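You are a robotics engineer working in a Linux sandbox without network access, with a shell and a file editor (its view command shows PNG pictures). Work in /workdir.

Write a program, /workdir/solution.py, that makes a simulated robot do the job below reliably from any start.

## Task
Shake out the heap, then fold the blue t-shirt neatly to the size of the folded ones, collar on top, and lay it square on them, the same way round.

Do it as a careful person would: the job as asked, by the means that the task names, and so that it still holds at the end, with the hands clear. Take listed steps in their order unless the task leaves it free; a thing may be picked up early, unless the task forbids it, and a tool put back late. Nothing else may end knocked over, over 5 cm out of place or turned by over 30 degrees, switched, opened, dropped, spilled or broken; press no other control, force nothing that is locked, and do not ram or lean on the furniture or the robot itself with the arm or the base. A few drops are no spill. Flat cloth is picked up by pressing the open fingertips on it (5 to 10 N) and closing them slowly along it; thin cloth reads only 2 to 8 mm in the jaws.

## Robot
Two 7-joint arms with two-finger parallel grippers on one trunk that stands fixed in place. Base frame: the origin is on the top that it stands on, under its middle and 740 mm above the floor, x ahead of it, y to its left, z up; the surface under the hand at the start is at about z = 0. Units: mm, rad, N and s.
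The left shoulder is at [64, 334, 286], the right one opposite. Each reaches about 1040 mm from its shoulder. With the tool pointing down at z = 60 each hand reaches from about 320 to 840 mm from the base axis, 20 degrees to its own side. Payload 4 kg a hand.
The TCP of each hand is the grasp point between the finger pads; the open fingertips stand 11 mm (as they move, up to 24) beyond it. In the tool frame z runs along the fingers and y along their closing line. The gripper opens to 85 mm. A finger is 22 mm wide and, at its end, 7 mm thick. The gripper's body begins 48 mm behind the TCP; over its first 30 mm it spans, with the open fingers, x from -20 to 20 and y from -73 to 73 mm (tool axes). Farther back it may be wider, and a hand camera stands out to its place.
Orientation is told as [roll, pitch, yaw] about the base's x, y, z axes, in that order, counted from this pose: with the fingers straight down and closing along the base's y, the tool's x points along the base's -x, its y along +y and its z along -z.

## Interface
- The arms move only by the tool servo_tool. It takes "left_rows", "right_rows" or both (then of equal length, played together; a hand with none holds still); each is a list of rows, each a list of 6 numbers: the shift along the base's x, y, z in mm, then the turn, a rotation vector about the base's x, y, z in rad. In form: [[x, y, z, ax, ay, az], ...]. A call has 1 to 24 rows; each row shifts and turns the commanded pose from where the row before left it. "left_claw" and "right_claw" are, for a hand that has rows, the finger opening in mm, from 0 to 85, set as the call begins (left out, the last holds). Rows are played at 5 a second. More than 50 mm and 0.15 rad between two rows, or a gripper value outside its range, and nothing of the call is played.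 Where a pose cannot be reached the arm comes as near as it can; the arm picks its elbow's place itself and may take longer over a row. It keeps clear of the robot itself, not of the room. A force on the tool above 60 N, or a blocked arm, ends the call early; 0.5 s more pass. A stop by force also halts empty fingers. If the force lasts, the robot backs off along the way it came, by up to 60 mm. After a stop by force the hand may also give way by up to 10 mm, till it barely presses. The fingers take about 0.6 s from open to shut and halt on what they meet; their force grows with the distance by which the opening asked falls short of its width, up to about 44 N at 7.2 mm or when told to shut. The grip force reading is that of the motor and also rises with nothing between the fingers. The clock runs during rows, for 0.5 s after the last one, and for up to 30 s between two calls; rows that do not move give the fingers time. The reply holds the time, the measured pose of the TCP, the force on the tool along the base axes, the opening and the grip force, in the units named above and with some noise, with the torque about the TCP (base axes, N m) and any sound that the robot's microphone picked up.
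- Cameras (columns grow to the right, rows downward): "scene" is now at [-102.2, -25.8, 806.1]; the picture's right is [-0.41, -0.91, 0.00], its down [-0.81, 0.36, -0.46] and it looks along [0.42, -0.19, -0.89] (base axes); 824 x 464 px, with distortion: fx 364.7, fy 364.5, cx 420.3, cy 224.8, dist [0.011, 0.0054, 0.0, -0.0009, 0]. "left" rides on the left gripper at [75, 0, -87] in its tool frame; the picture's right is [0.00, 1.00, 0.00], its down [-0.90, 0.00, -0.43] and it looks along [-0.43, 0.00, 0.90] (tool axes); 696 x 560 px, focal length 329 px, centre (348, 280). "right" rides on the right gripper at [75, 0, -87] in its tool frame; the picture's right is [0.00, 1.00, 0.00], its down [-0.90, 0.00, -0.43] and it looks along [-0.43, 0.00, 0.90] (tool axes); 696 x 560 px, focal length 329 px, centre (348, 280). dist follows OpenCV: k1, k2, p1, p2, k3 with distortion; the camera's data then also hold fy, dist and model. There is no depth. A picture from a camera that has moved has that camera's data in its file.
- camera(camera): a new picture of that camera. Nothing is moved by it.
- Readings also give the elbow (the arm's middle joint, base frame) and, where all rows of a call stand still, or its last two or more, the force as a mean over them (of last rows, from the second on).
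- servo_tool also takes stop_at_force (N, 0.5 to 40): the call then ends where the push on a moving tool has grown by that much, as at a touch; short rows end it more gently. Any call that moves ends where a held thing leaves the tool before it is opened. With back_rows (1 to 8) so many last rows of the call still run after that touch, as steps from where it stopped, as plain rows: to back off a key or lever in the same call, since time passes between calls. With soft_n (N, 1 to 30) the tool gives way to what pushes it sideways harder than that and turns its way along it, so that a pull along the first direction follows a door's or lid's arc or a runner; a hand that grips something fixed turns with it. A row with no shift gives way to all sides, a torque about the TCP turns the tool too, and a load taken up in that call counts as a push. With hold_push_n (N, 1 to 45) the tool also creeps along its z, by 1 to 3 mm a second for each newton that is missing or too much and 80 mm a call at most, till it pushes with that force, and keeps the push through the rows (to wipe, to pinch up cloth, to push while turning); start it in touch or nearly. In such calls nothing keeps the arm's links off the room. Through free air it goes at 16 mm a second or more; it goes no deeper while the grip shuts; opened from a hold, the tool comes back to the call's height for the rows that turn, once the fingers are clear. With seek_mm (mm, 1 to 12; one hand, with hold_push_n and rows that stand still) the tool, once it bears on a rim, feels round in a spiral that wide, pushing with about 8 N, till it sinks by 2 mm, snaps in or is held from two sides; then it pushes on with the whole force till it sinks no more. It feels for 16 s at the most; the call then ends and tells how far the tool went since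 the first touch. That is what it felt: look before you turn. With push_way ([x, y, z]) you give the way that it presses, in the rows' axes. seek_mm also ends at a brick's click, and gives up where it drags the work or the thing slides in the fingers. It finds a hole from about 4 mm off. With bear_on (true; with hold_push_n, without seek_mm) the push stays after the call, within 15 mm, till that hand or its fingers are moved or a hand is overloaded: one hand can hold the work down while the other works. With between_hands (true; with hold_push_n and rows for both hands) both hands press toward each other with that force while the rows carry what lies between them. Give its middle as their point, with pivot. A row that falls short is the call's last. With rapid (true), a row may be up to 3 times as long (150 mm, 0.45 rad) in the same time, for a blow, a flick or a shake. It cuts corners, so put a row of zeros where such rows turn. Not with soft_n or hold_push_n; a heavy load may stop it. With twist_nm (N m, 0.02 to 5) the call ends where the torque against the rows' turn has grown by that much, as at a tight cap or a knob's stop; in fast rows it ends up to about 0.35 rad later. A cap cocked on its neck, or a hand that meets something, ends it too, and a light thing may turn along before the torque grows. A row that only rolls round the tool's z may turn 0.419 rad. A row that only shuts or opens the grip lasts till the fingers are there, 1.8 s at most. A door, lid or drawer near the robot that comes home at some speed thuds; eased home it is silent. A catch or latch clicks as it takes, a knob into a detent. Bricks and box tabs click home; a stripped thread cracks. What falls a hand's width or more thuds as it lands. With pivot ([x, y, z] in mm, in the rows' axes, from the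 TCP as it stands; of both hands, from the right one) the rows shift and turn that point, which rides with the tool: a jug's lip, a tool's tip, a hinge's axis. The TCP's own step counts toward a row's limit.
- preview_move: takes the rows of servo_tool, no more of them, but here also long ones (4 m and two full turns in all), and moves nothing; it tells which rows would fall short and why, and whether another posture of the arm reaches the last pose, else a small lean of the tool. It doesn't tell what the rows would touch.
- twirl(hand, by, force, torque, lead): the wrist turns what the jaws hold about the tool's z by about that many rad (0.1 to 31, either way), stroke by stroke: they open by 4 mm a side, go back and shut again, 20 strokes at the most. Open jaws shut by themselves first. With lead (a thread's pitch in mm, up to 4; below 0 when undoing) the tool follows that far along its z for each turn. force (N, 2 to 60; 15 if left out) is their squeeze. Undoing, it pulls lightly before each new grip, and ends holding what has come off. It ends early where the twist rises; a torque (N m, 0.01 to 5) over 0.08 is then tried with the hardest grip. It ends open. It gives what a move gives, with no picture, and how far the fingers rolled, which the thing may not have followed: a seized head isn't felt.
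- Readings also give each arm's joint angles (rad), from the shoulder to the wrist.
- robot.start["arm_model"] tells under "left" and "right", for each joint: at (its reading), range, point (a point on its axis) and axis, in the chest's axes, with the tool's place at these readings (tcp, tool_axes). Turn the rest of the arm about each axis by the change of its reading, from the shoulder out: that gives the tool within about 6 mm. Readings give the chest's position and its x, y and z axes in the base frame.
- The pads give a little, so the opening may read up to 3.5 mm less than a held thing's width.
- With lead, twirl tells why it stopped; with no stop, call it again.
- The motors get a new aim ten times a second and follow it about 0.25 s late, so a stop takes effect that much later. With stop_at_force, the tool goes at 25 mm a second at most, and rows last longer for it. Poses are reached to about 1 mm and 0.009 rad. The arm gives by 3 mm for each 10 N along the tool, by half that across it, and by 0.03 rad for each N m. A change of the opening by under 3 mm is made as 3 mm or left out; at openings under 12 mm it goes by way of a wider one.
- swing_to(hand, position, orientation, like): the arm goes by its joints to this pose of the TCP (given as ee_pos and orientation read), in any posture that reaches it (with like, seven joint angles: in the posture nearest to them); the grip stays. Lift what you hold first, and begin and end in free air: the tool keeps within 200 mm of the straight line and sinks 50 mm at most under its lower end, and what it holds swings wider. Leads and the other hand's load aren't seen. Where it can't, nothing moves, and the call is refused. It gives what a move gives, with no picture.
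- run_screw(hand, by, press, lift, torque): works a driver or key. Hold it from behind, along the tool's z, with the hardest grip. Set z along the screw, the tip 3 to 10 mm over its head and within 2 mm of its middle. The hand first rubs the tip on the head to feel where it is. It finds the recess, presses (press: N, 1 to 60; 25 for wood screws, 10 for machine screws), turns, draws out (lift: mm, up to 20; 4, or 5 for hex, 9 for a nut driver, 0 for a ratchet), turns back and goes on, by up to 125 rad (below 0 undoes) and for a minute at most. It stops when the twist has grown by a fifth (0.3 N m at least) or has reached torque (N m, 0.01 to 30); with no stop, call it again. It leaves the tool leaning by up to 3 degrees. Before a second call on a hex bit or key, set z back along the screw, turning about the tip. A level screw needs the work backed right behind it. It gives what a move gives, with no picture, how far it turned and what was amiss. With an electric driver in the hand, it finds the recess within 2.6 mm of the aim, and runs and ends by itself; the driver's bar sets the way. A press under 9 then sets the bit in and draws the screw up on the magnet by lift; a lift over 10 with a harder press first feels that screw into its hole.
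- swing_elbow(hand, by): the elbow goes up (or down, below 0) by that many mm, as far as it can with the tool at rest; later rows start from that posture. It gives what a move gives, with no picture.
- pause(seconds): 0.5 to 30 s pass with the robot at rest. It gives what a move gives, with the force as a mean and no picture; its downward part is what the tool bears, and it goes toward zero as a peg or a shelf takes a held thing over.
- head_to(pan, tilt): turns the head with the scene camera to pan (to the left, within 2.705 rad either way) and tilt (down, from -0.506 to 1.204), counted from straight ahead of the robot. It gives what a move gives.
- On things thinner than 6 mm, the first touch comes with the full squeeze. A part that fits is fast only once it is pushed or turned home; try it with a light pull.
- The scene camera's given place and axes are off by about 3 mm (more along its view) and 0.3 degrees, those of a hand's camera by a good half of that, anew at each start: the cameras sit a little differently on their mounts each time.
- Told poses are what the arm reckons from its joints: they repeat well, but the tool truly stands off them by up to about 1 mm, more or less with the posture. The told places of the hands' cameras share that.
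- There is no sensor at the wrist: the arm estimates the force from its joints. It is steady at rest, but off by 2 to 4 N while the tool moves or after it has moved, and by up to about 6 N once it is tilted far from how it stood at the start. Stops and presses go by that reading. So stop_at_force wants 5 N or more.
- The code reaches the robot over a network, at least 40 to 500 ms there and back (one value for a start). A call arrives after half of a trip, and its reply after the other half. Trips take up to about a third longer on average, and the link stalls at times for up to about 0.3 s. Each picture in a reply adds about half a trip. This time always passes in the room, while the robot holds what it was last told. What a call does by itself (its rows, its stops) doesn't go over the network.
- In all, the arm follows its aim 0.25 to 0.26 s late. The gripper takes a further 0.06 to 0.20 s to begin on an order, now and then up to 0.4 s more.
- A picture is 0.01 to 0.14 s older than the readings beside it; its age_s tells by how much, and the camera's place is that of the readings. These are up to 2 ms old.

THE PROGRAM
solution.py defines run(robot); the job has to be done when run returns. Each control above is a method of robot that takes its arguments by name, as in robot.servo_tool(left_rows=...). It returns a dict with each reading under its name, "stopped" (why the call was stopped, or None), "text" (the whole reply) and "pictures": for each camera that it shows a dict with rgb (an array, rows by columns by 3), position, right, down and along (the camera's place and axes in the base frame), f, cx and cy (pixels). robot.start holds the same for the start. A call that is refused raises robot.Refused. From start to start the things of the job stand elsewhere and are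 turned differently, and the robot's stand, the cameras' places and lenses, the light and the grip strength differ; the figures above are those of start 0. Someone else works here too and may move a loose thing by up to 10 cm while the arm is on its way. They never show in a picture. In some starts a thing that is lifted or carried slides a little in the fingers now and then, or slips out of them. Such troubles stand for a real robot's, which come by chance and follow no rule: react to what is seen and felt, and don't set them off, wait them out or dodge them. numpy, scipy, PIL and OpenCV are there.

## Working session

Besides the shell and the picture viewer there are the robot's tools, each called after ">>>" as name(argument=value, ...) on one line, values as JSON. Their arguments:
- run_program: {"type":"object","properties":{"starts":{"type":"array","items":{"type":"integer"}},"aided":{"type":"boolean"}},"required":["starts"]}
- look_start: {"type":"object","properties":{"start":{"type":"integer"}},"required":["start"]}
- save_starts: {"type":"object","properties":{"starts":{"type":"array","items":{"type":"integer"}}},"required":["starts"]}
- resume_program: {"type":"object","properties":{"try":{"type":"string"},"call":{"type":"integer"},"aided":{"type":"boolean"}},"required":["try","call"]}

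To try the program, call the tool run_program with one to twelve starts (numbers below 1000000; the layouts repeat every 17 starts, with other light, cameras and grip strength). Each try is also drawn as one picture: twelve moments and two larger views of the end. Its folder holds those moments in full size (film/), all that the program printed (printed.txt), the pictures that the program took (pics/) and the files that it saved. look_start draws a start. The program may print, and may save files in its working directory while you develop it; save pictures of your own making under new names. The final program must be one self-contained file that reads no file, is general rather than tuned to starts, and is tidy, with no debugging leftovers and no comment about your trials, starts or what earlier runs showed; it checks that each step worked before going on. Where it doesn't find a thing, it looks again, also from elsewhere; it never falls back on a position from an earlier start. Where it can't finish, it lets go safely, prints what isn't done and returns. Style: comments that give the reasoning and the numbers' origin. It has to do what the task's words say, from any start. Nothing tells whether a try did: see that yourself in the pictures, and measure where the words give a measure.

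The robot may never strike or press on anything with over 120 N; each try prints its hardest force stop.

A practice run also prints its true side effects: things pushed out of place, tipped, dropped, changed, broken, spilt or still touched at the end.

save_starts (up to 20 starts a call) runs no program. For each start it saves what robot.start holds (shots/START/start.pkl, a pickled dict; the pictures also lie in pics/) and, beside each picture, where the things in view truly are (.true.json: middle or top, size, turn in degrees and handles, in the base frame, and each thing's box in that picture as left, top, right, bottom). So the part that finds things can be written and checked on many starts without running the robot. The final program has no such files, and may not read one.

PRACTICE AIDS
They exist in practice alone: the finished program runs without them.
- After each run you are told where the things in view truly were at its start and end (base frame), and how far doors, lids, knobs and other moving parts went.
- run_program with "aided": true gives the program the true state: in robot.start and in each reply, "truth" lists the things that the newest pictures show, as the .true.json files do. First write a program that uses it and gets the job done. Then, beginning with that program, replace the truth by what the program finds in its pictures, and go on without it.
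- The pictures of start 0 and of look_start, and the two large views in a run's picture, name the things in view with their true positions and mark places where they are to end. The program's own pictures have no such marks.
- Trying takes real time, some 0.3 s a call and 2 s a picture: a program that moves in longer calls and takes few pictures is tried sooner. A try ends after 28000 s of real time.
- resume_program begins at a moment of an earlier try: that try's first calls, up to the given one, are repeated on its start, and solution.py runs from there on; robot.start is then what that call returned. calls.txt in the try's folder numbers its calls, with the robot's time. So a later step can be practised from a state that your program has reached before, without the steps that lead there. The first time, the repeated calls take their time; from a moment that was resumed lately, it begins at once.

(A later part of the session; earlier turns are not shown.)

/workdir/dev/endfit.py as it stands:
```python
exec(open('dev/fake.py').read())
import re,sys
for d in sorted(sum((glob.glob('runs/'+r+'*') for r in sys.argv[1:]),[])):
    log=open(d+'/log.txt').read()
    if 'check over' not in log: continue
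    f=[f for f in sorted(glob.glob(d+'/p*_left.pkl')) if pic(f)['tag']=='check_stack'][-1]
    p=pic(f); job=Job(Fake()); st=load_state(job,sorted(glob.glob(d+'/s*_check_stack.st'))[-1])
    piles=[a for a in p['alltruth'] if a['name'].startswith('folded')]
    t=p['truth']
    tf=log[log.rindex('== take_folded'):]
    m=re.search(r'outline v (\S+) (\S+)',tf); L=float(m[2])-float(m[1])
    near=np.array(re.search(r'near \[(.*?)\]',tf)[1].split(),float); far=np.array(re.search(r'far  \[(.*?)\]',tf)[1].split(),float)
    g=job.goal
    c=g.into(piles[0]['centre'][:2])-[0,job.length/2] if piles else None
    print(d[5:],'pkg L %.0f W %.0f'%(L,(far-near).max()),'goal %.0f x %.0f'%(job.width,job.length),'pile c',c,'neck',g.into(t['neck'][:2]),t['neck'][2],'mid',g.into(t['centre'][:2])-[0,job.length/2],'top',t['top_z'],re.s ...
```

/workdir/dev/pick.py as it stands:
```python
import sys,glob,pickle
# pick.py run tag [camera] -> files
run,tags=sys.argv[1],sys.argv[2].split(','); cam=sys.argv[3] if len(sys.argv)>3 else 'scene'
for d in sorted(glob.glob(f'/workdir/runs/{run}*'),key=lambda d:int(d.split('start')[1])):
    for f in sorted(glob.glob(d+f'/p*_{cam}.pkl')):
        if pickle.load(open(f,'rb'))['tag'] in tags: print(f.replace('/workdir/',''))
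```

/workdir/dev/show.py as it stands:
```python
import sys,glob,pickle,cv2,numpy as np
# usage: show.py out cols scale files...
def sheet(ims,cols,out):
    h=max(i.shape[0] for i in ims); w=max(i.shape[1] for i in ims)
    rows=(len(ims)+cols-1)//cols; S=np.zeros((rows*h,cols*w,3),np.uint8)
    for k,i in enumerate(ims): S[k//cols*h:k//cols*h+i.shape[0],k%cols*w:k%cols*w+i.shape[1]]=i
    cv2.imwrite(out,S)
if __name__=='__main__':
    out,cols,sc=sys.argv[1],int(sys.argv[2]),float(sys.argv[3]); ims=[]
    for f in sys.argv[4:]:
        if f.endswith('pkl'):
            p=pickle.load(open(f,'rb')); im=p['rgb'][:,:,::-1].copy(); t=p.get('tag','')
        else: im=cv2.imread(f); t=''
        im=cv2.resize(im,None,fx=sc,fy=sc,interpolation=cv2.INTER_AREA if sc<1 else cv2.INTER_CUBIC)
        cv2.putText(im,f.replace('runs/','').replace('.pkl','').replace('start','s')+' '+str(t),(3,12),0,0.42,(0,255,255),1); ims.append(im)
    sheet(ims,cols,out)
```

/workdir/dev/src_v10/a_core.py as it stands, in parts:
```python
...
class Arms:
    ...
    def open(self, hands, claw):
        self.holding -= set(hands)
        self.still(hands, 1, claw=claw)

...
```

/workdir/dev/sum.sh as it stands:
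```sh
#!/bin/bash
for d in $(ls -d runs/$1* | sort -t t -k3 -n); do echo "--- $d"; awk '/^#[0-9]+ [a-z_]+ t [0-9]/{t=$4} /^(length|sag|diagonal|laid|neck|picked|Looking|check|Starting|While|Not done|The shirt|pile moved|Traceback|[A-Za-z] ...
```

>>> run_program(starts=[97,98,99,100,101,102,103,104,105,106,107,108], aided=true)

```text
start 97: the program ran to its end; ended at 410 s after 200 calls; force stops 0; side effects: none; picture: runs/038_start97/film.png
truly, at the start (base frame, mm): blue t-shirt middle [257.0, -215.0, 36.0], its own corners (two of the hem, then the upper outer ends) [[262.0, -288.0, 1.0], [232.0, -242.0, 2.0], [247.0, -114.0, 1.0], [326.0, -259.0, 5.0]], the middle of its top edge [265.0, -181.0, 52.0], 17% lying open; white bead middle [245.0, -540.0, 23.0], turned 90.0 degrees; lure parts board middle [150.0, -570.0, 14.0], turned 90.0 degrees; lure propeller middle [120.0, -570.0, 26.0], turned 90.0 degrees
truly, at the end (base frame, mm): blue t-shirt middle [377.0, -147.0, 33.0], its own corners (two of the hem, then the upper outer ends) [[313.0, -223.0, 2.0], [419.0, -131.0, 4.0], [372.0, -81.0, 17.0], [343.0, -187.0, 32.0]], the middle of its top edge [293.0, -139.0, 13.0], 20% lying open; folded blue t-shirt middle [352.0, 243.0, 31.0], turned 93.0 degrees; folded blue t-shirt middle [341.0, 236.0, 10.0], turned 91.0 degrees; white bead middle [245.0, -540.0, 23.0], turned 90.0 degrees; red bead middle [245.0, -600.0, 23.0], turned 90.0 degrees; lure propeller middle [183.0, -570.0, 26.0], turned 90.0 degrees
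calls 200 t 409.9 real 2638

start 98: the program ran to its end; ended at 715 s after 379 calls; force stops 0; side effects: none; picture: runs/038_start98/film.png
truly, at the start (base frame, mm): blue t-shirt middle [234.0, -218.0, 36.0], its own corners (two of the hem, then the upper outer ends) [[312.0, -222.0, 2.0], [232.0, -244.0, 5.0], [232.0, -120.0, 1.0], [295.0, -290.0, 2.0]], the middle of its top edge [148.0, -165.0, 5.0], 17% lying open; white bead middle [245.0, -540.0, 23.0], turned 90.0 degrees; red bead middle [245.0, -600.0, 23.0], turned 90.0 degrees; lure parts board middle [150.0, -570.0, 14.0], turned 90.0 degrees
truly, at the end (base frame, mm): blue t-shirt middle [355.0, -156.0, 36.0], its own corners (two of the hem, then the upper outer ends) [[412.0, -196.0, 2.0], [403.0, -184.0, 3.0], [372.0, -73.0, 8.0], [370.0, -181.0, 40.0]], the middle of its top edge [280.0, -137.0, 16.0], 18% lying open; folded blue t-shirt middle [382.0, 291.0, 31.0], turned 92.0 degrees; folded blue t-shirt middle [371.0, 287.0, 10.0], turned 89.0 degrees; white bead middle [245.0, -540.0, 23.0], turned 90.0 degrees; red bead middle [245.0, -600.0, 23.0], turned 90.0 degrees; lure propeller middle [183.0, -570.0, 26.0], turned 90.0 degrees
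calls 379 t 715.0 real 3835

start 99: the program ran to its end; ended at 560 s after 260 calls; force stops 0; side effects: none; picture: runs/038_start99/film.png
truly, at the start (base frame, mm): blue t-shirt middle [231.0, -206.0, 36.0], its own corners (two of the hem, then the upper outer ends) [[226.0, -132.0, 1.0], [256.0, -178.0, 2.0], [241.0, -306.0, 1.0], [162.0, -161.0, 5.0]], the middle of its top edge [223.0, -239.0, 52.0], 17% lying open; white bead middle [245.0, -540.0, 23.0], turned 90.0 degrees; red bead middle [245.0, -600.0, 23.0], turned 90.0 degrees; lure parts board middle [150.0, -570.0, 14.0], turned 90.0 degrees
truly, at the end (base frame, mm): blue t-shirt middle [367.0, -186.0, 32.0], its own corners (two of the hem, then the upper outer ends) [[527.0, -269.0, 25.0], [340.0, -129.0, 42.0], [382.0, -130.0, 57.0], [301.0, -93.0, 20.0]], the middle of its top edge [361.0, -212.0, 82.0], 17% lying open; folded blue t-shirt middle [333.0, 269.0, 31.0], turned 88.0 degrees; folded blue t-shirt middle [325.0, 268.0, 10.0], turned 86.0 degrees; white bead middle [245.0, -540.0, 23.0], turned 90.0 degrees; red bead middle [245.0, -600.0, 23.0], turned 90.0 degrees; lure propeller middle [183.0, -570.0, 26.0], turned 90.0 degrees
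calls 260 t 559.4 real 3247

start 100: the program ran to its end; ended at 596 s after 308 calls; force stops 0; side effects: none; picture: runs/038_start100/film.png
truly, at the start (base frame, mm): blue t-shirt middle [257.0, -215.0, 36.0], its own corners (two of the hem, then the upper outer ends) [[262.0, -288.0, 1.0], [232.0, -242.0, 2.0], [247.0, -114.0, 1.0], [326.0, -259.0, 5.0]], the middle of its top edge [265.0, -181.0, 52.0], 17% lying open; white bead middle [245.0, -540.0, 23.0], turned 90.0 degrees; lure parts board middle [150.0, -570.0, 14.0], turned 90.0 degrees
truly, at the end (base frame, mm): blue t-shirt middle [369.0, -135.0, 36.0], its own corners (two of the hem, then the upper outer ends) [[352.0, -201.0, 2.0], [450.0, -160.0, 2.0], [374.0, -58.0, 2.0], [357.0, -210.0, 22.0]], the middle of its top edge [287.0, -127.0, 18.0], 18% lying open; folded blue t-shirt middle [324.0, 280.0, 31.0], turned 73.0 degrees; folded blue t-shirt middle [314.0, 280.0, 10.0], turned 70.0 degrees; white bead middle [245.0, -540.0, 23.0], turned 90.0 degrees; red bead middle [245.0, -600.0, 23.0], turned 90.0 degrees; lure propeller middle [183.0, -570.0, 26.0], turned 90.0 degrees
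calls 308 t 596.0 real 3377

start 101: the program ran to its end; ended at 381 s after 176 calls; force stops 0; side effects: none; picture: runs/038_start101/film.png
truly, at the start (base frame, mm): blue t-shirt middle [234.0, -219.0, 36.0], its own corners (two of the hem, then the upper outer ends) [[312.0, -222.0, 2.0], [232.0, -244.0, 5.0], [232.0, -120.0, 1.0], [295.0, -290.0, 2.0]], the middle of its top edge [148.0, -165.0, 5.0], 17% lying open; lure parts board middle [150.0, -570.0, 14.0], turned 90.0 degrees; folded blue t-shirt middle [329.0, 203.0, 31.0], turned 81.0 degrees; folded blue t-shirt middle [319.0, 208.0, 10.0], turned 79.0 degrees
truly, at the end (base frame, mm): blue t-shirt middle [360.0, -150.0, 37.0], its own corners (two of the hem, then the upper outer ends) [[368.0, -197.0, 2.0], [387.0, -162.0, 6.0], [370.0, -79.0, 3.0], [317.0, -186.0, 61.0]], the middle of its top edge [329.0, -166.0, 32.0], 16% lying open; folded blue t-shirt middle [334.0, 203.0, 31.0], turned 82.0 degrees; folded blue t-shirt middle [324.0, 207.0, 10.0], turned 79.0 degrees; white bead middle [245.0, -540.0, 23.0], turned 90.0 degrees; red bead middle [245.0, -600.0, 23.0], turned 90.0 degrees; lure propeller middle [183.0, -570.0, 26.0], turned 90.0 degrees
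calls 176 t 381.0 real 2441

start 102: the program ran to its end; ended at 455 s after 228 calls; force stops 0; side effects: none; picture: runs/038_start102/film.png
truly, at the start (base frame, mm): blue t-shirt middle [231.0, -206.0, 36.0], its own corners (two of the hem, then the upper outer ends) [[226.0, -132.0, 1.0], [256.0, -178.0, 2.0], [241.0, -306.0, 1.0], [162.0, -161.0, 5.0]], the middle of its top edge [223.0, -239.0, 52.0], 17% lying open; white bead middle [245.0, -540.0, 23.0], turned 90.0 degrees; red bead middle [245.0, -600.0, 23.0], turned 90.0 degrees; lure parts board middle [150.0, -570.0, 14.0], turned 90.0 degrees
truly, at the end (base frame, mm): blue t-shirt middle [376.0, -151.0, 35.0], its own corners (two of the hem, then the upper outer ends) [[406.0, -167.0, 2.0], [396.0, -94.0, 1.0], [354.0, -142.0, 51.0], [374.0, -172.0, 1.0]], the middle of its top edge [364.0, -137.0, 44.0], 16% lying open; folded blue t-shirt middle [388.0, 307.0, 31.0], turned 102.0 degrees; folded blue t-shirt middle [377.0, 294.0, 10.0], turned 99.0 degrees; white bead middle [245.0, -540.0, 23.0], turned 90.0 degrees; red bead middle [245.0, -600.0, 23.0], turned 90.0 degrees; lure propeller middle [183.0, -570.0, 26.0], turned 90.0 degrees
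calls 228 t 454.8 real 3046

start 103: the program ran to its end; ended at 544 s after 277 calls; force stops 0; side effects: none; picture: runs/038_start103/film.png
truly, at the start (base frame, mm): blue t-shirt middle [234.0, -219.0, 36.0], its own corners (two of the hem, then the upper outer ends) [[312.0, -222.0, 2.0], [232.0, -244.0, 5.0], [232.0, -120.0, 1.0], [295.0, -290.0, 2.0]], the middle of its top edge [148.0, -165.0, 5.0], 17% lying open; white bead middle [245.0, -540.0, 23.0], turned 90.0 degrees; red bead middle [245.0, -600.0, 23.0], turned 90.0 degrees; lure propeller middle [183.0, -570.0, 26.0], turned 90.0 degrees; lure parts board middle [150.0, -570.0, 14.0], turned 90.0 degrees; striped lure body middle [57.0, -540.0, 36.0], turned 90.0 degrees; folded blue t-shirt middle [348.0, 193.0, 31.0], turned 99.0 degrees; wire stop middle [57.0, -600.0, 23.0], turned 90.0 degrees
truly, at the end (base frame, mm): blue t-shirt middle [381.0, -174.0, 26.0], its own corners (two of the hem, then the upper outer ends) [[419.0, -235.0, 2.0], [355.0, -152.0, 1.0], [377.0, -145.0, 21.0], [363.0, -150.0, 11.0]], the middle of its top edge [289.0, -130.0, 17.0], 22% lying open; folded blue t-shirt middle [348.0, 193.0, 31.0], turned 99.0 degrees; folded blue t-shirt middle [337.0, 181.0, 10.0], turned 97.0 degrees; white bead middle [245.0, -540.0, 23.0], turned 90.0 degrees; red bead middle [245.0, -600.0, 23.0], turned 90.0 degrees; lure propeller middle [183.0, -570.0, 26.0], turned 90.0 degrees
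calls 277 t 543.6 real 3315

start 104: the program ran to its end; ended at 612 s after 318 calls; force stops 0; side effects: none; picture: runs/038_start104/film.png
truly, at the start (base frame, mm): blue t-shirt middle [231.0, -206.0, 36.0], its own corners (two of the hem, then the upper outer ends) [[226.0, -132.0, 1.0], [256.0, -178.0, 2.0], [241.0, -306.0, 1.0], [162.0, -161.0, 5.0]], the middle of its top edge [223.0, -239.0, 52.0], 17% lying open; white bead middle [245.0, -540.0, 23.0], turned 90.0 degrees; lure parts board middle [150.0, -570.0, 14.0], turned 90.0 degrees
truly, at the end (base frame, mm): blue t-shirt middle [358.0, -154.0, 35.0], its own corners (two of the hem, then the upper outer ends) [[356.0, -248.0, 2.0], [431.0, -157.0, 2.0], [387.0, -68.0, 14.0], [348.0, -173.0, 17.0]], the middle of its top edge [285.0, -159.0, 2.0], 19% lying open; folded blue t-shirt middle [390.0, 297.0, 31.0], turned 86.0 degrees; folded blue t-shirt middle [380.0, 298.0, 10.0], turned 83.0 degrees; white bead middle [245.0, -540.0, 23.0], turned 90.0 degrees; red bead middle [245.0, -600.0, 23.0], turned 90.0 degrees; lure propeller middle [183.0, -570.0, 26.0], turned 90.0 degrees
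calls 318 t 612.0 real 3515

start 105: the program ran to its end; ended at 488 s after 256 calls; force stops 0; side effects: none; picture: runs/038_start105/film.png
truly, at the start (base frame, mm): blue t-shirt middle [184.0, -169.0, 36.0], its own corners (two of the hem, then the upper outer ends) [[262.0, -172.0, 2.0], [182.0, -194.0, 5.0], [182.0, -70.0, 1.0], [245.0, -240.0, 2.0]], the middle of its top edge [98.0, -115.0, 5.0], 17% lying open
truly, at the end (base frame, mm): blue t-shirt middle [313.0, -147.0, 31.0], its own corners (two of the hem, then the upper outer ends) [[308.0, -245.0, 2.0], [406.0, -130.0, 1.0], [332.0, -103.0, 24.0], [298.0, -206.0, 1.0]], the middle of its top edge [258.0, -76.0, 10.0], 20% lying open; folded blue t-shirt middle [280.0, 384.0, 31.0], turned 90.0 degrees; folded blue t-shirt middle [271.0, 381.0, 10.0], turned 87.0 degrees; white bead middle [195.0, -490.0, 23.0], turned 90.0 degrees; red bead middle [195.0, -550.0, 23.0], turned 90.0 degrees
calls 256 t 488.3 real 3097

start 106: the program ran to its end; ended at 406 s after 200 calls; force stops 0; side effects: none; picture: runs/038_start106/film.png
truly, at the start (base frame, mm): blue t-shirt middle [231.0, -206.0, 36.0], its own corners (two of the hem, then the upper outer ends) [[226.0, -132.0, 1.0], [256.0, -178.0, 2.0], [241.0, -306.0, 1.0], [162.0, -161.0, 5.0]], the middle of its top edge [223.0, -239.0, 52.0], 17% lying open; red bead middle [245.0, -600.0, 23.0], turned 90.0 degrees; white bead middle [245.0, -540.0, 23.0], turned 90.0 degrees; lure parts board middle [150.0, -570.0, 14.0], turned 90.0 degrees; striped lure body middle [57.0, -540.0, 36.0], turned 90.0 degrees; wire stop middle [57.0, -600.0, 23.0], turned 90.0 degrees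; wire holder middle [90.0, -765.0, 88.0], turned 90.0 degrees
truly, at the end (base frame, mm): blue t-shirt middle [361.0, -160.0, 34.0], its own corners (two of the hem, then the upper outer ends) [[302.0, -226.0, 2.0], [408.0, -146.0, 2.0], [410.0, -90.0, 14.0], [338.0, -203.0, 27.0]], the middle of its top edge [285.0, -145.0, 2.0], 19% lying open; folded blue t-shirt middle [329.0, 254.0, 31.0], turned 85.0 degrees; folded blue t-shirt middle [320.0, 256.0, 10.0], turned 83.0 degrees; white bead middle [245.0, -540.0, 23.0], turned 90.0 degrees; red bead middle [245.0, -600.0, 23.0], turned 90.0 degrees; lure propeller middle [183.0, -570.0, 26.0], turned 90.0 degrees
calls 200 t 406.2 real 2672

start 107: the program ran to its end; ended at 469 s after 227 calls; force stops 0; side effects: none; picture: runs/038_start107/film.png
truly, at the start (base frame, mm): blue t-shirt middle [254.0, -202.0, 36.0], its own corners (two of the hem, then the upper outer ends) [[176.0, -198.0, 2.0], [256.0, -176.0, 5.0], [256.0, -300.0, 1.0], [193.0, -130.0, 2.0]], the middle of its top edge [340.0, -256.0, 5.0], 17% lying open; red bead middle [245.0, -600.0, 23.0], turned 90.0 degrees; white bead middle [245.0, -540.0, 23.0], turned 90.0 degrees; lure parts board middle [150.0, -570.0, 14.0], turned 90.0 degrees; folded blue t-shirt middle [376.0, 249.0, 31.0], turned 101.0 degrees
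truly, at the end (base frame, mm): blue t-shirt middle [359.0, -154.0, 32.0], its own corners (two of the hem, then the upper outer ends) [[427.0, -138.0, 2.0], [412.0, -74.0, 2.0], [388.0, -94.0, 33.0], [353.0, -246.0, 5.0]], the middle of its top edge [313.0, -123.0, 4.0], 21% lying open; folded blue t-shirt middle [381.0, 252.0, 31.0], turned 100.0 degrees; folded blue t-shirt middle [369.0, 239.0, 10.0], turned 98.0 degrees; white bead middle [245.0, -540.0, 23.0], turned 90.0 degrees; red bead middle [245.0, -600.0, 23.0], turned 90.0 degrees; lure propeller middle [183.0, -570.0, 26.0], turned 90.0 degrees
calls 227 t 468.9 real 3075

start 108: the program ran to its end; ended at 399 s after 177 calls; force stops 0; side effects: none; picture: runs/038_start108/film.png
truly, at the start (base frame, mm): blue t-shirt middle [234.0, -219.0, 36.0], its own corners (two of the hem, then the upper outer ends) [[312.0, -222.0, 2.0], [232.0, -244.0, 5.0], [232.0, -120.0, 1.0], [295.0, -290.0, 2.0]], the middle of its top edge [148.0, -165.0, 5.0], 17% lying open; white bead middle [245.0, -540.0, 23.0], turned 90.0 degrees; red bead middle [245.0, -600.0, 23.0], turned 90.0 degrees; lure parts board middle [150.0, -570.0, 14.0], turned 90.0 degrees; lure propeller middle [120.0, -570.0, 26.0], turned 90.0 degrees; striped lure body middle [57.0, -540.0, 36.0], turned 90.0 degrees; wire stop middle [57.0, -600.0, 23.0], turned 90.0 degrees
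truly, at the end (base frame, mm): blue t-shirt middle [360.0, -144.0, 34.0], its own corners (two of the hem, then the upper outer ends) [[321.0, -219.0, 2.0], [421.0, -202.0, 2.0], [402.0, -71.0, 23.0], [349.0, -195.0, 25.0]], the middle of its top edge [272.0, -122.0, 2.0], 19% lying open; folded blue t-shirt middle [319.0, 193.0, 31.0], turned 75.0 degrees; white bead middle [245.0, -540.0, 23.0], turned 90.0 degrees; folded blue t-shirt middle [309.0, 194.0, 10.0], turned 72.0 degrees; red bead middle [245.0, -600.0, 23.0], turned 90.0 degrees; lure propeller middle [183.0, -570.0, 26.0], turned 90.0 degrees
calls 177 t 399.1 real 2612
```

```bash
cd /workdir && dev/sum.sh 038 | sed 's/grips.*//' | awk '{ if ($2=="neck") printf "      neck %s\n",$3; else print}' | sed -z 's/\n      neck/ neck/g'
```

```text
--- runs/038_start97
L345 L483 [98.6] diagonal 5 [319. 14.] 55 70472.0
L522 [154.9] diagonal 0 [369.8 21.1] 30 90924.0
s6@350 s7@350 [181.6] laid [421.7 76.5] 7.1 print 0.0 [10. 23. 0.]  neck 32
s29@368 s14@375 s18@375 [212.2] laid [418.9 68.3] 2.0 print 9388.0 [3. 8. 0.]  neck -6
s26@356 s19@363 s19@363 [248.1] laid [425.3 88.2] -0.3 print 0.0 [2. 7. 0.]  neck -6
[250.2] laid [428.6 88.7] -0.5 print 0.0 [2. 7. 0.]  neck -4 neck -12
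[363.9] check over [ 1. 5.1 8.1 10.1] print off [ 2.1 -18. ] 7440.0
[367.7] The shirt lies folded on the pile.
[389.7] picked from pile 1.9
--- runs/038_start98
L312 L522 [93.9] diagonal 1 [282. -13.7] 47 95588.0
s6@350 s6@350 [124.6] laid [281.2 138.4] 32.7 print 0.0 [16. 90. 55.]  neck -50
s6@350 s5@350 [145.6] laid [329.3 157.5] 25.1 print 0.0 [23. 99. 18.]  neck -50
s0@368 s0@368 [178.3] laid [721.9 67.9] -20.6 print 3044.0 [ 52. 100. 0.]  neck -50
s106@368 s102@393 s85@418 s70@443 L543 [228.0] diagonal 0 [280.5 -31.1] 53 97884.0
s1@350 s1@350 [254.3] laid [350. 141.6] 26.0 print 0.0 [ 12. 102. 3.]  neck -50
s2@350 s2@350 L510 [298.8] diagonal 0 [302.3 25.6] 43 105788.0
s26@350 s20@356 s19@362 s19@362 [328.0] laid [377.3 117.6] 12.8 print 9504.0 [20. 61. 10.]  neck -50
s26@354 s21@360 s18@366 s18@366 [363.4] laid [439. 86.4] -0.8 print 0.0 [ 6. 34. 1.]  neck 42
s15@366 s14@366 [383.0] laid [432.5 86.5] -0.1 print 0.0 [ 6. 39. 0.]  neck -50
s44@309 s41@324 s37@338 s20@349 [418.7] laid [457.1 120.5] -1.6 print 6524.0 [ 6. 36. 25.]  neck -12
s36@337 s29@347 s25@355 s28@362 [454.3] laid [554. 84.5] -16.6 print 0.0 [11. 44. 0.]  neck -8
s37@362 s19@372 s21@372 L522 [499.6] diagonal 1 [274.9 -5.1] 46 111664.0
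s19@350 s19@350 [531.2] laid [404.1 80.8] 10.2 print 8960.0 [ 4. 12. 25.]  neck 28
s17@368 s18@368 [563.6] laid [424.6 92.8] 0.8 print 0.0 [2. 9. 0.]  neck 16
[564.7] laid [431.1 94.4] 1.3 print 0.0 [2. 9. 0.]  neck 18 neck -16
[672.2] check over [12. 12. -2. 8.] print off [ 9.7 -8.1] 7884.0
[675.4] The shirt lies folded on the pile.
[696.0] picked from pile 2.0
--- runs/038_start99
L270 L477 [107.2] diagonal 1 [283.8 -5.8] 39 104128.0
[126.2] Starting again: the cloth left the left hand.
L330 L429 L489 [256.0] diagonal 0 [321.7 29.5] 37 104440.0
s50@350 s25@367 s14@373 s6@373 [291.4] laid [387.2 63.5] 13.8 print 9108.0 [ 6. 15. 4.]  neck 36
s11@368 s11@368 [324.2] laid [401.5 66.5] 3.7 print 0.0 [4. 5. 0.]  neck 10
[326.7] laid [420.2 66.7] 1.6 print 0.0 [4. 6. 0.]  neck 12
[368.5] Starting again: the sides did not fold straight (484 by 100 to 208 mm).
L309 L465 [461.2] diagonal 4 [219.6 39. ] 69 94172.0
L522 [524.7] diagonal 3 [567.9 22.8] 6 48012.0
[538.6] Starting again: the shirt would not lie flat.
[559.4] Not done: the shirt does not lie neatly folded on the pile.
--- runs/038_start100
L339 L480 [93.5] diagonal 3 [201.4 35.2] 66 108164.0
L513 [149.2] diagonal 4 [391.3 93.5] 70 50320.0
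L519 [201.4] diagonal 4 [246.5 -75.1] 75 85976.0
[208.1] Starting again: the right hand fell short of [459. 72. 6.].
L282 L480 [299.9] diagonal 4 [257.3 -46.1] 74 80096.0
L528 [347.6] diagonal 0 [451.4 -12. ] 24 64016.0
s9@350 s6@350 [376.3] laid [448.7 59.5] 8.7 print 0.0 [22. 40. 0.]  neck -34
s41@360 s29@372 s23@380 s19@385 [412.8] laid [394.8 68.2] 1.0 print 8600.0 [5. 4. 0.]  neck 2
s22@368 s13@373 s13@373 [443.4] laid [422.7 81.5] 0.3 print 0.0 [ 3. 12. 0.]  neck -6
[444.6] laid [431.5 80.3] -0.7 print 0.0 [ 3. 10. 0.]  neck -4 neck -14
[552.2] check over [17.7 16.6 10.1 8. ] print off [ 13.2 -24.3] 7680.0
[555.7] The shirt lies folded on the pile.
[576.0] picked from pile 1.7
--- runs/038_start101
L312 L495 [103.4] diagonal 0 [324.5 -13. ] 41 84304.0
s2@350 s5@350 [133.9] laid [332.6 117.3] 20.5 print 0.0 [ 3. 67. 35.]  neck -50
s24@365 s23@371 s21@377 s18@382 [174.9] laid [373.5 43.7] 6.0 print 8004.0 [ 4. 9. 22.]  neck -2
s21@330 s13@335 s13@335 [208.1] laid [431.7 81.4] -0.1 print 0.0 [3. 9. 0.]  neck 10
[209.7] laid [448.5 82.7] -0.1 print 0.0 [2. 9. 0.]  neck 6 neck -6
[330.6] check over [-5.7 1. -1.4 9.4] print off [ 4.6 -18.5] 8128.0
[335.7] The shirt lies folded on the pile.
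[361.2] picked from pile 4.5
--- runs/038_start102
L285 L486 [91.5] diagonal 1 [269.9 -16. ] 48 107632.0
L483 L447 [188.8] diagonal 1 [278.3 -42.2] 42 91432.0
s5@350 s4@350 [215.2] laid [352.1 60.1] 24.5 print 0.0 [11. 49. 14.]  neck -50
s39@368 s30@379 s27@387 s25@393 [252.0] laid [376.5 47. ] 6.6 print 8852.0 [ 3. 8. 36.]  neck -24
s24@349 s12@355 s11@355 [285.9] laid [449.2 93.2] -3.6 print 0.0 [2. 6. 0.]  neck 0
[287.3] laid [471.3 98.9] -2.5 print 0.0 [3. 8. 0.]  neck -2 neck 2
[395.9] check over [ 1.3 15.4 5.2 6.9] print off [ -5.4 -22. ] 7884.0
[399.1] The shirt lies folded on the pile.
[434.7] picked from pile 3.2
--- runs/038_start103
L288 L489 [92.4] diagonal 0 [248.7 -52.3] 44 115684.0
s23@350 s16@356 s18@356 [122.4] laid [401.1 59.4] 10.3 print 0.0 [ 2. 29. 0.]  neck 50
s22@363 s20@368 s16@374 s17@374 [159.1] laid [402.2 41.4] 0.6 print 8996.0 [2. 6. 6.]  neck 8
s15@346 s17@346 [193.8] laid [430.7 63.8] 0.1 print 0.0 [ 6. 11. 0.]  neck -8
[195.1] laid [438.7 62.3] -0.9 print 0.0 [ 6. 10. 0.]  neck -10 neck -2
[310.7] check over [26.4 15.7 9.7 11.1] print off [ -8. -17.4] 7900.0
[314.5] Starting again: the shirt overhangs the pile.
L417 L462 [410.9] diagonal 4 [574.3 17.2] -9 58392.0
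L465 [466.1] diagonal 3 [524.5 1.1] 15 63024.0
L486 [516.3] diagonal 2 [444.1 -61.8] 19 84616.0
[527.2] Starting again: the shirt would not lie flat.
[543.6] Not done: the shirt does not lie neatly folded on the pile.
--- runs/038_start104
L270 L480 [96.4] diagonal 0 [287.7 -23.7] 46 104932.0
s0@350 s0@350 [128.7] laid [401. 83.1] 6.5 print 9768.0 [ 4. 26. 0.]  neck 14
s21@361 s18@366 s17@366 [159.7] laid [410.1 83.3] -0.4 print 0.0 [3. 3. 1.]  neck 4
[160.8] laid [417.8 84.4] 0.4 print 0.0 [2. 4. 0.]  neck 6
[198.6] Starting again: the sides did not fold straight (482 by 104 to 206 mm).
L288 L435 L441 [301.0] diagonal 2 [508.6 49.3] 1 74568.0
L525 [352.9] diagonal 0 [373.7 -17.4] 32 82836.0
s8@350 s9@350 [382.4] laid [439.2 98. ] 4.6 print 0.0 [ 9. 68. 0.]  neck -50
s26@333 s22@340 s17@346 s17@346 [414.9] laid [419.3 85.3] -1.4 print 8692.0 [ 5. 14. 7.]  neck -22
s35@337 s25@347 s20@354 s16@359 [451.5] laid [407.6 91.6] 3.0 print 0.0 [ 4. 14. 4.]  neck -4
[452.6] laid [429.2 88.6] 1.2 print 0.0 [ 3. 14. 0.]  neck 4 neck -4
[567.1] check over [12.5 1.6 -0.4 13.1] print off [ 0.6 -17.6] 8440.0
[571.1] The shirt lies folded on the pile.
[593.1] picked from pile 2.0
--- runs/038_start105
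L306 L519 [88.8] diagonal 1 [311.2 37.3] 48 76792.0
s0@350 s0@350 [118.4] laid [539.9 178.3] -3.5 print 9080.0 [128. 139. 0.]  neck -50
s0@350 s0@350 L501 [162.3] diagonal 3 [455.7 170.8] 18 80796.0
L519 [209.6] diagonal 1 [276.7 28.3] 47 91144.0
s1@350 s1@350 [238.1] laid [398.1 122. ] 4.7 print 8752.0 [ 5. 36. 11.]  neck 40
s32@336 s17@346 s17@346 [270.9] laid [399.4 143.1] -1.6 print 0.0 [16. 3. 31.]  neck -4
[272.0] laid [397.3 143.8] -0.3 print 0.0 [15. 4. 32.]  neck -2
s4@368 s3@368 [303.6] laid [433.4 133.5] -5.5 print 8264.0 [11. 12. 0.]  neck -18
s4@343 s4@343 [331.0] laid [406. 147.4] 0.2 print 0.0 [ 4. 9. 17.]  neck -12
[332.8] laid [418.5 146.3] -0.4 print 0.0 [ 4. 10. 16.]  neck -12 neck 2
[439.9] check over [ 4. 8. -2. 14.] print off [ -5.1 -23.4] 8488.0
[443.9] The shirt lies folded on the pile.
[467.4] picked from pile 2.4
--- runs/038_start106
L429 L465 [98.2] diagonal 5 [208.4 5.3] 72 93400.0
L516 [150.9] diagonal 0 [286.7 -35.6] 40 110476.0
s3@350 s1@350 [178.9] laid [376.4 55.6] 12.8 print 0.0 [ 2. 37. 9.]  neck 28
s19@335 s20@335 [213.4] laid [409.6 84.3] 0.9 print 9172.0 [6. 6. 0.]  neck -2
s24@353 s20@359 s15@364 s17@364 [251.3] laid [409.3 92.9] -0.7 print 0.0 [3. 7. 4.]  neck 0
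[252.8] laid [425.5 93.8] -0.4 print 0.0 [2. 6. 0.]  neck 0 neck -10
[360.5] check over [1.2 5.6 1.6 7.9] print off [ 4.7 -20.8] 8000.0
[365.1] The shirt lies folded on the pile.
[386.4] picked from pile 2.1
--- runs/038_start107
L231 L495 [101.2] diagonal 1 [332.4 -31.1] 39 90724.0
s4@350 s3@350 [138.4] laid [323.5 139.5] 27.1 print 10472.0 [ 17. 115. 0.]  neck -50
s4@350 s4@350 L552 [190.2] diagonal 0 [300.4 17.1] 45 94948.0
s7@350 s6@350 [228.2] laid [404.4 99.6] 8.8 print 0.0 [ 2. 37. 3.]  neck 24
s23@368 s20@373 s19@379 s19@379 [265.6] laid [379.5 67.7] 3.4 print 8940.0 [ 2. 10. 9.]  neck 4
s33@360 s23@369 s21@375 s19@380 [300.6] laid [419.1 84.1] -3.6 print 0.0 [6. 8. 8.]  neck -26
[302.3] laid [447.7 86.1] -3.4 print 0.0 [5. 7. 0.]  neck -24 neck -2
[418.6] check over [13.7 4.3 16. 11.3] print off [ 4.9 -25.1] 8360.0
[423.2] The shirt lies folded on the pile.
[447.9] picked from pile 2.5
--- runs/038_start108
L267 L480 [109.2] diagonal 2 [336.9 -21.7] 36 84296.0
s26@350 s18@356 s17@356 [141.1] laid [389.3 52.6] 7.6 print 0.0 [ 2. 20. 0.]  neck 48
s20@366 s18@371 s17@371 [179.6] laid [405.2 36.7] -0.5 print 9128.0 [3. 7. 0.]  neck -20
s31@328 s23@337 s17@343 s17@343 [220.1] laid [408.2 53.8] 1.4 print 0.0 [ 6. 8. 21.]  neck -14
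[222.1] laid [432.9 52.4] -1.3 print 0.0 [ 5. 7. 21.]  neck -12 neck 2
[346.2] check over [20.5 7.6 5.4 11.7] print off [-17.4 -16. ] 7916.0
[350.9] The shirt lies folded on the pile.
[377.7] picked from pile 1.6
```

```bash
cd /workdir && sed -i 's/\[-1\]$/[-1]/' dev/endfit.py && python3 dev/endfit.py 038
```

```text
038_start100 pkg L 240 W 214 goal 214 x 241 pile c [-2.1  2.7] neck [30.7 -4. ] 38.0 mid [-1.2  5.5] top 81.0 over [17.7 16.6 10.1  8. ] print off [ 13.2 -24.3] 768
038_start101 pkg L 230 W 202 goal 215 x 241 pile c [-1.4  5.4] neck [22.4 16.4] 43.0 mid [ 2.2 14.9] top 86.0 over [-5.7  1.  -1.4  9.4] print off [  4.6 -18.5] 812
038_start102 pkg L 231 W 205 goal 213 x 242 pile c [-4.3 10.5] neck [7.1 8.6] 40.0 mid [-1.3 11. ] top 78.0 over [ 1.3 15.4  5.2  6.9] print off [ -5.4 -22. ] 788
038_start103 pkg L 241 W 214 goal 214 x 240 pile c [ 0.9 -2.3] neck [11.2  0.8] 43.0 mid [-3.3  6.2] top 79.0 over [26.4 15.7  9.7 11.1] print off [ -8.  -17.4] 790
038_start104 pkg L 241 W 206 goal 214 x 242 pile c [0.  5.9] neck [ 7.6 11.6] 44.0 mid [-3.  16.2] top 82.0 over [12.5  1.6 -0.4 13.1] print off [  0.6 -17.6] 844
038_start105 pkg L 244 W 200 goal 212 x 246 pile c [-2.  3.] neck [8. 8.] 43.0 mid [ 6. 19.] top 86.0 over [ 4.  8. -2. 14.] print off [ -5.1 -23.4] 8488.0
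038_start106 pkg L 236 W 200 goal 214 x 241 pile c [-0.4 -0.5] neck [15.3  8.7] 43.0 mid [2.6 9.2] top 80.0 over [1.2 5.6 1.6 7.9] print off [  4.7 -20.8] 8000.0
038_start107 pkg L 236 W 201 goal 213 x 242 pile c [-0.6  4.3] neck [ 10.6 -12.1] 28.0 mid [0.2 5.5] top 77.0 over [13.7  4.3 16.  11.3] print off [  4.9 -25.1] 836
038_start108 pkg L 247 W 224 goal 215 x 241 pile c [2.9 0.9] neck [0.5 0.8] 43.0 mid [-7.8 10.5] top 82.0 over [20.5  7.6  5.4 11.7] print off [-17.4 -16. ] 791
038_start97 pkg L 240 W 207 goal 213 x 241 pile c [-1.2  4.3] neck [18.2 -1.6] 40.0 mid [-0.5 13.3] top 80.0 over [ 1.   5.1  8.1 10.1] print off [  2.1 -18. ] 744
038_start98 pkg L 232 W 215 goal 212 x 238 pile c [1. 7.] neck [22. 15.] 44.0 mid [1. 9.] top 86.0 over [12. 12. -2.  8.] print off [ 9.7 -8.1] 7884.0
```

```bash
cd /workdir && F=$(python3 dev/pick.py 038 check_stack left); python3 - $F <<'E'
import sys,pickle,subprocess,os,cv2,numpy as np
ims=[]
for f in sys.argv[1:]:
    c=[a for a in pickle.load(open(f,'rb'))['alltruth'] if a['name'].startswith('folded')][0]['centre']
    subprocess.run(['python3','dev/top.py','/tmp/t.png','1','0.85',f],env=dict(os.environ,BOX='%d,%d,%d,%d'%(c[0]-175,c[0]+175,c[1]-165,c[1]+165),Z='50',GAIN='1.2')); ims.append(cv2.resize(cv2.imread('/tmp/t.png'),(388,411)))
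while len(ims)%4: ims.append(ims[0]*0)
cv2.imwrite('/tmp/a.png',np.vstack([np.hstack(ims[i:i+4]) for i in range(0,len(ims),4)]))
E
grep -n -B12 "fell short" runs/038_start100/log.txt | cut -c1-220
```

```text
245-#104 head_to t 201.4 real 1387 {'pan': -0.2, 'tilt': 1.05} 0 
246-#105 camera t None real 1390 {'camera': 'scene'} 0 
247-      truth [[445.0, 93.0, 4.0], [307.0, -86.0, 11.0], [449.0, -377.0, 32.0], [255.0, -127.0, 12.0]] [352.0, -379.0, 2.0] 0.49 37.0
248-diagonal 4.361015 [246.5 -75.1] 75.35711864118086 85976.0
249-== change_ends @105 []
250-#106 servo_tool t 202.9 real 1402 {'right_claw': 50} 1 
251-      r [465.6, -429.8, 38.4] F [0.61, -0.18, 1.82] op 49.6 0.1 [2.0, -1.1, 2.2, 1.7, 0.4, 0.9, 1.8]
252-#107 servo_tool t 204.3 real 1412 {} 4 
253-      r [463.7, -430.4, 168.1] F [1.0, 1.0, 0.0] op 49.6 0.0 [1.9, -0.9, 2.1, 1.7, 0.2, 1.2, 1.8]
254-#108 servo_tool t 208.1 real 1417 {'right_claw': 32} 15 
255-      r [458.7, 47.1, 110.5] F [1.0, -0.1, -0.5] op 31.5 0.1 [3.1, -1.2, 1.6, 1.7, 1.2, 1.2, 0.0]
256-      >> right hand out of reach, approached as far as the arm can: row 11 (row 11: joint 1 at its end (1 is at the shoulder); short by 19.0 mm and 0.017 rad)
257:Starting again: the right hand fell short of [459.  72.   6.].
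```

View /tmp/a.png

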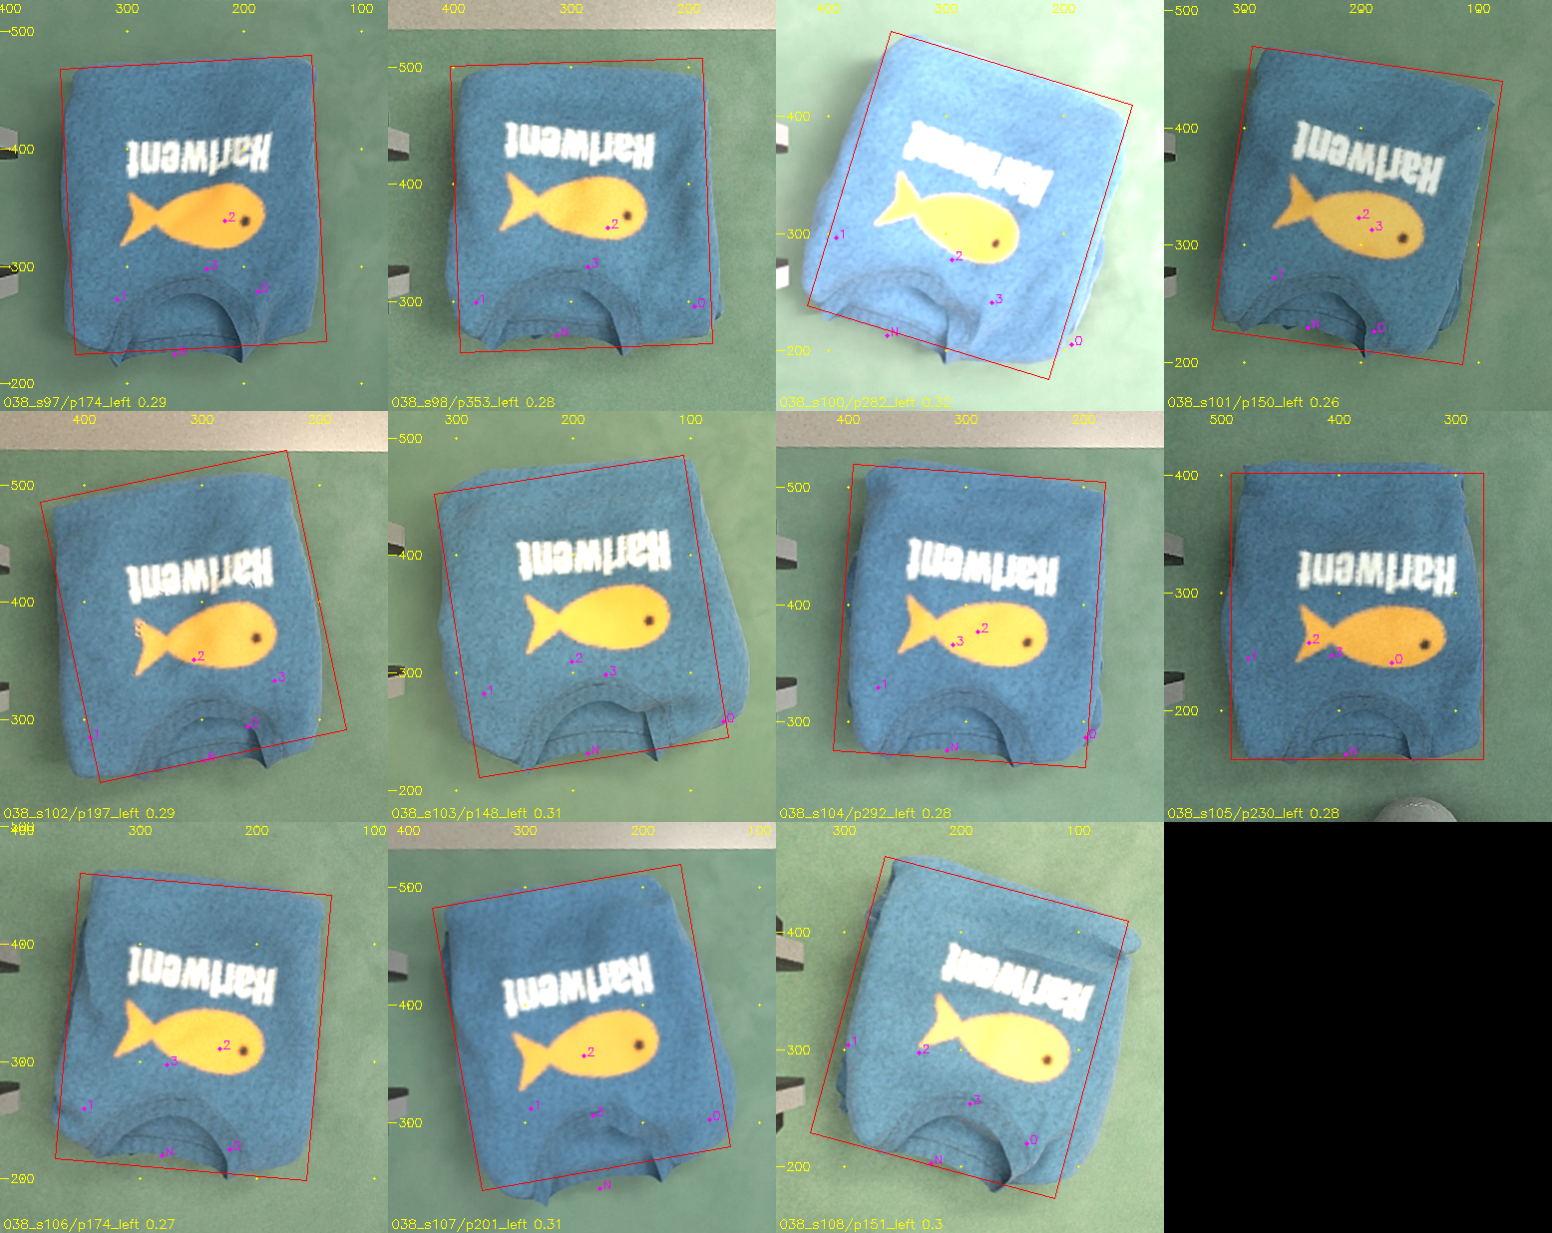

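```bash
cd /workdir && F=$(python3 dev/pick.py 038 open_out scene); echo $F | wc -w; BOX=150,600,-450,170 Z=3 GAIN=1.3 python3 dev/top.py /tmp/a.png 6 2.2 $F
```

```text
33
```

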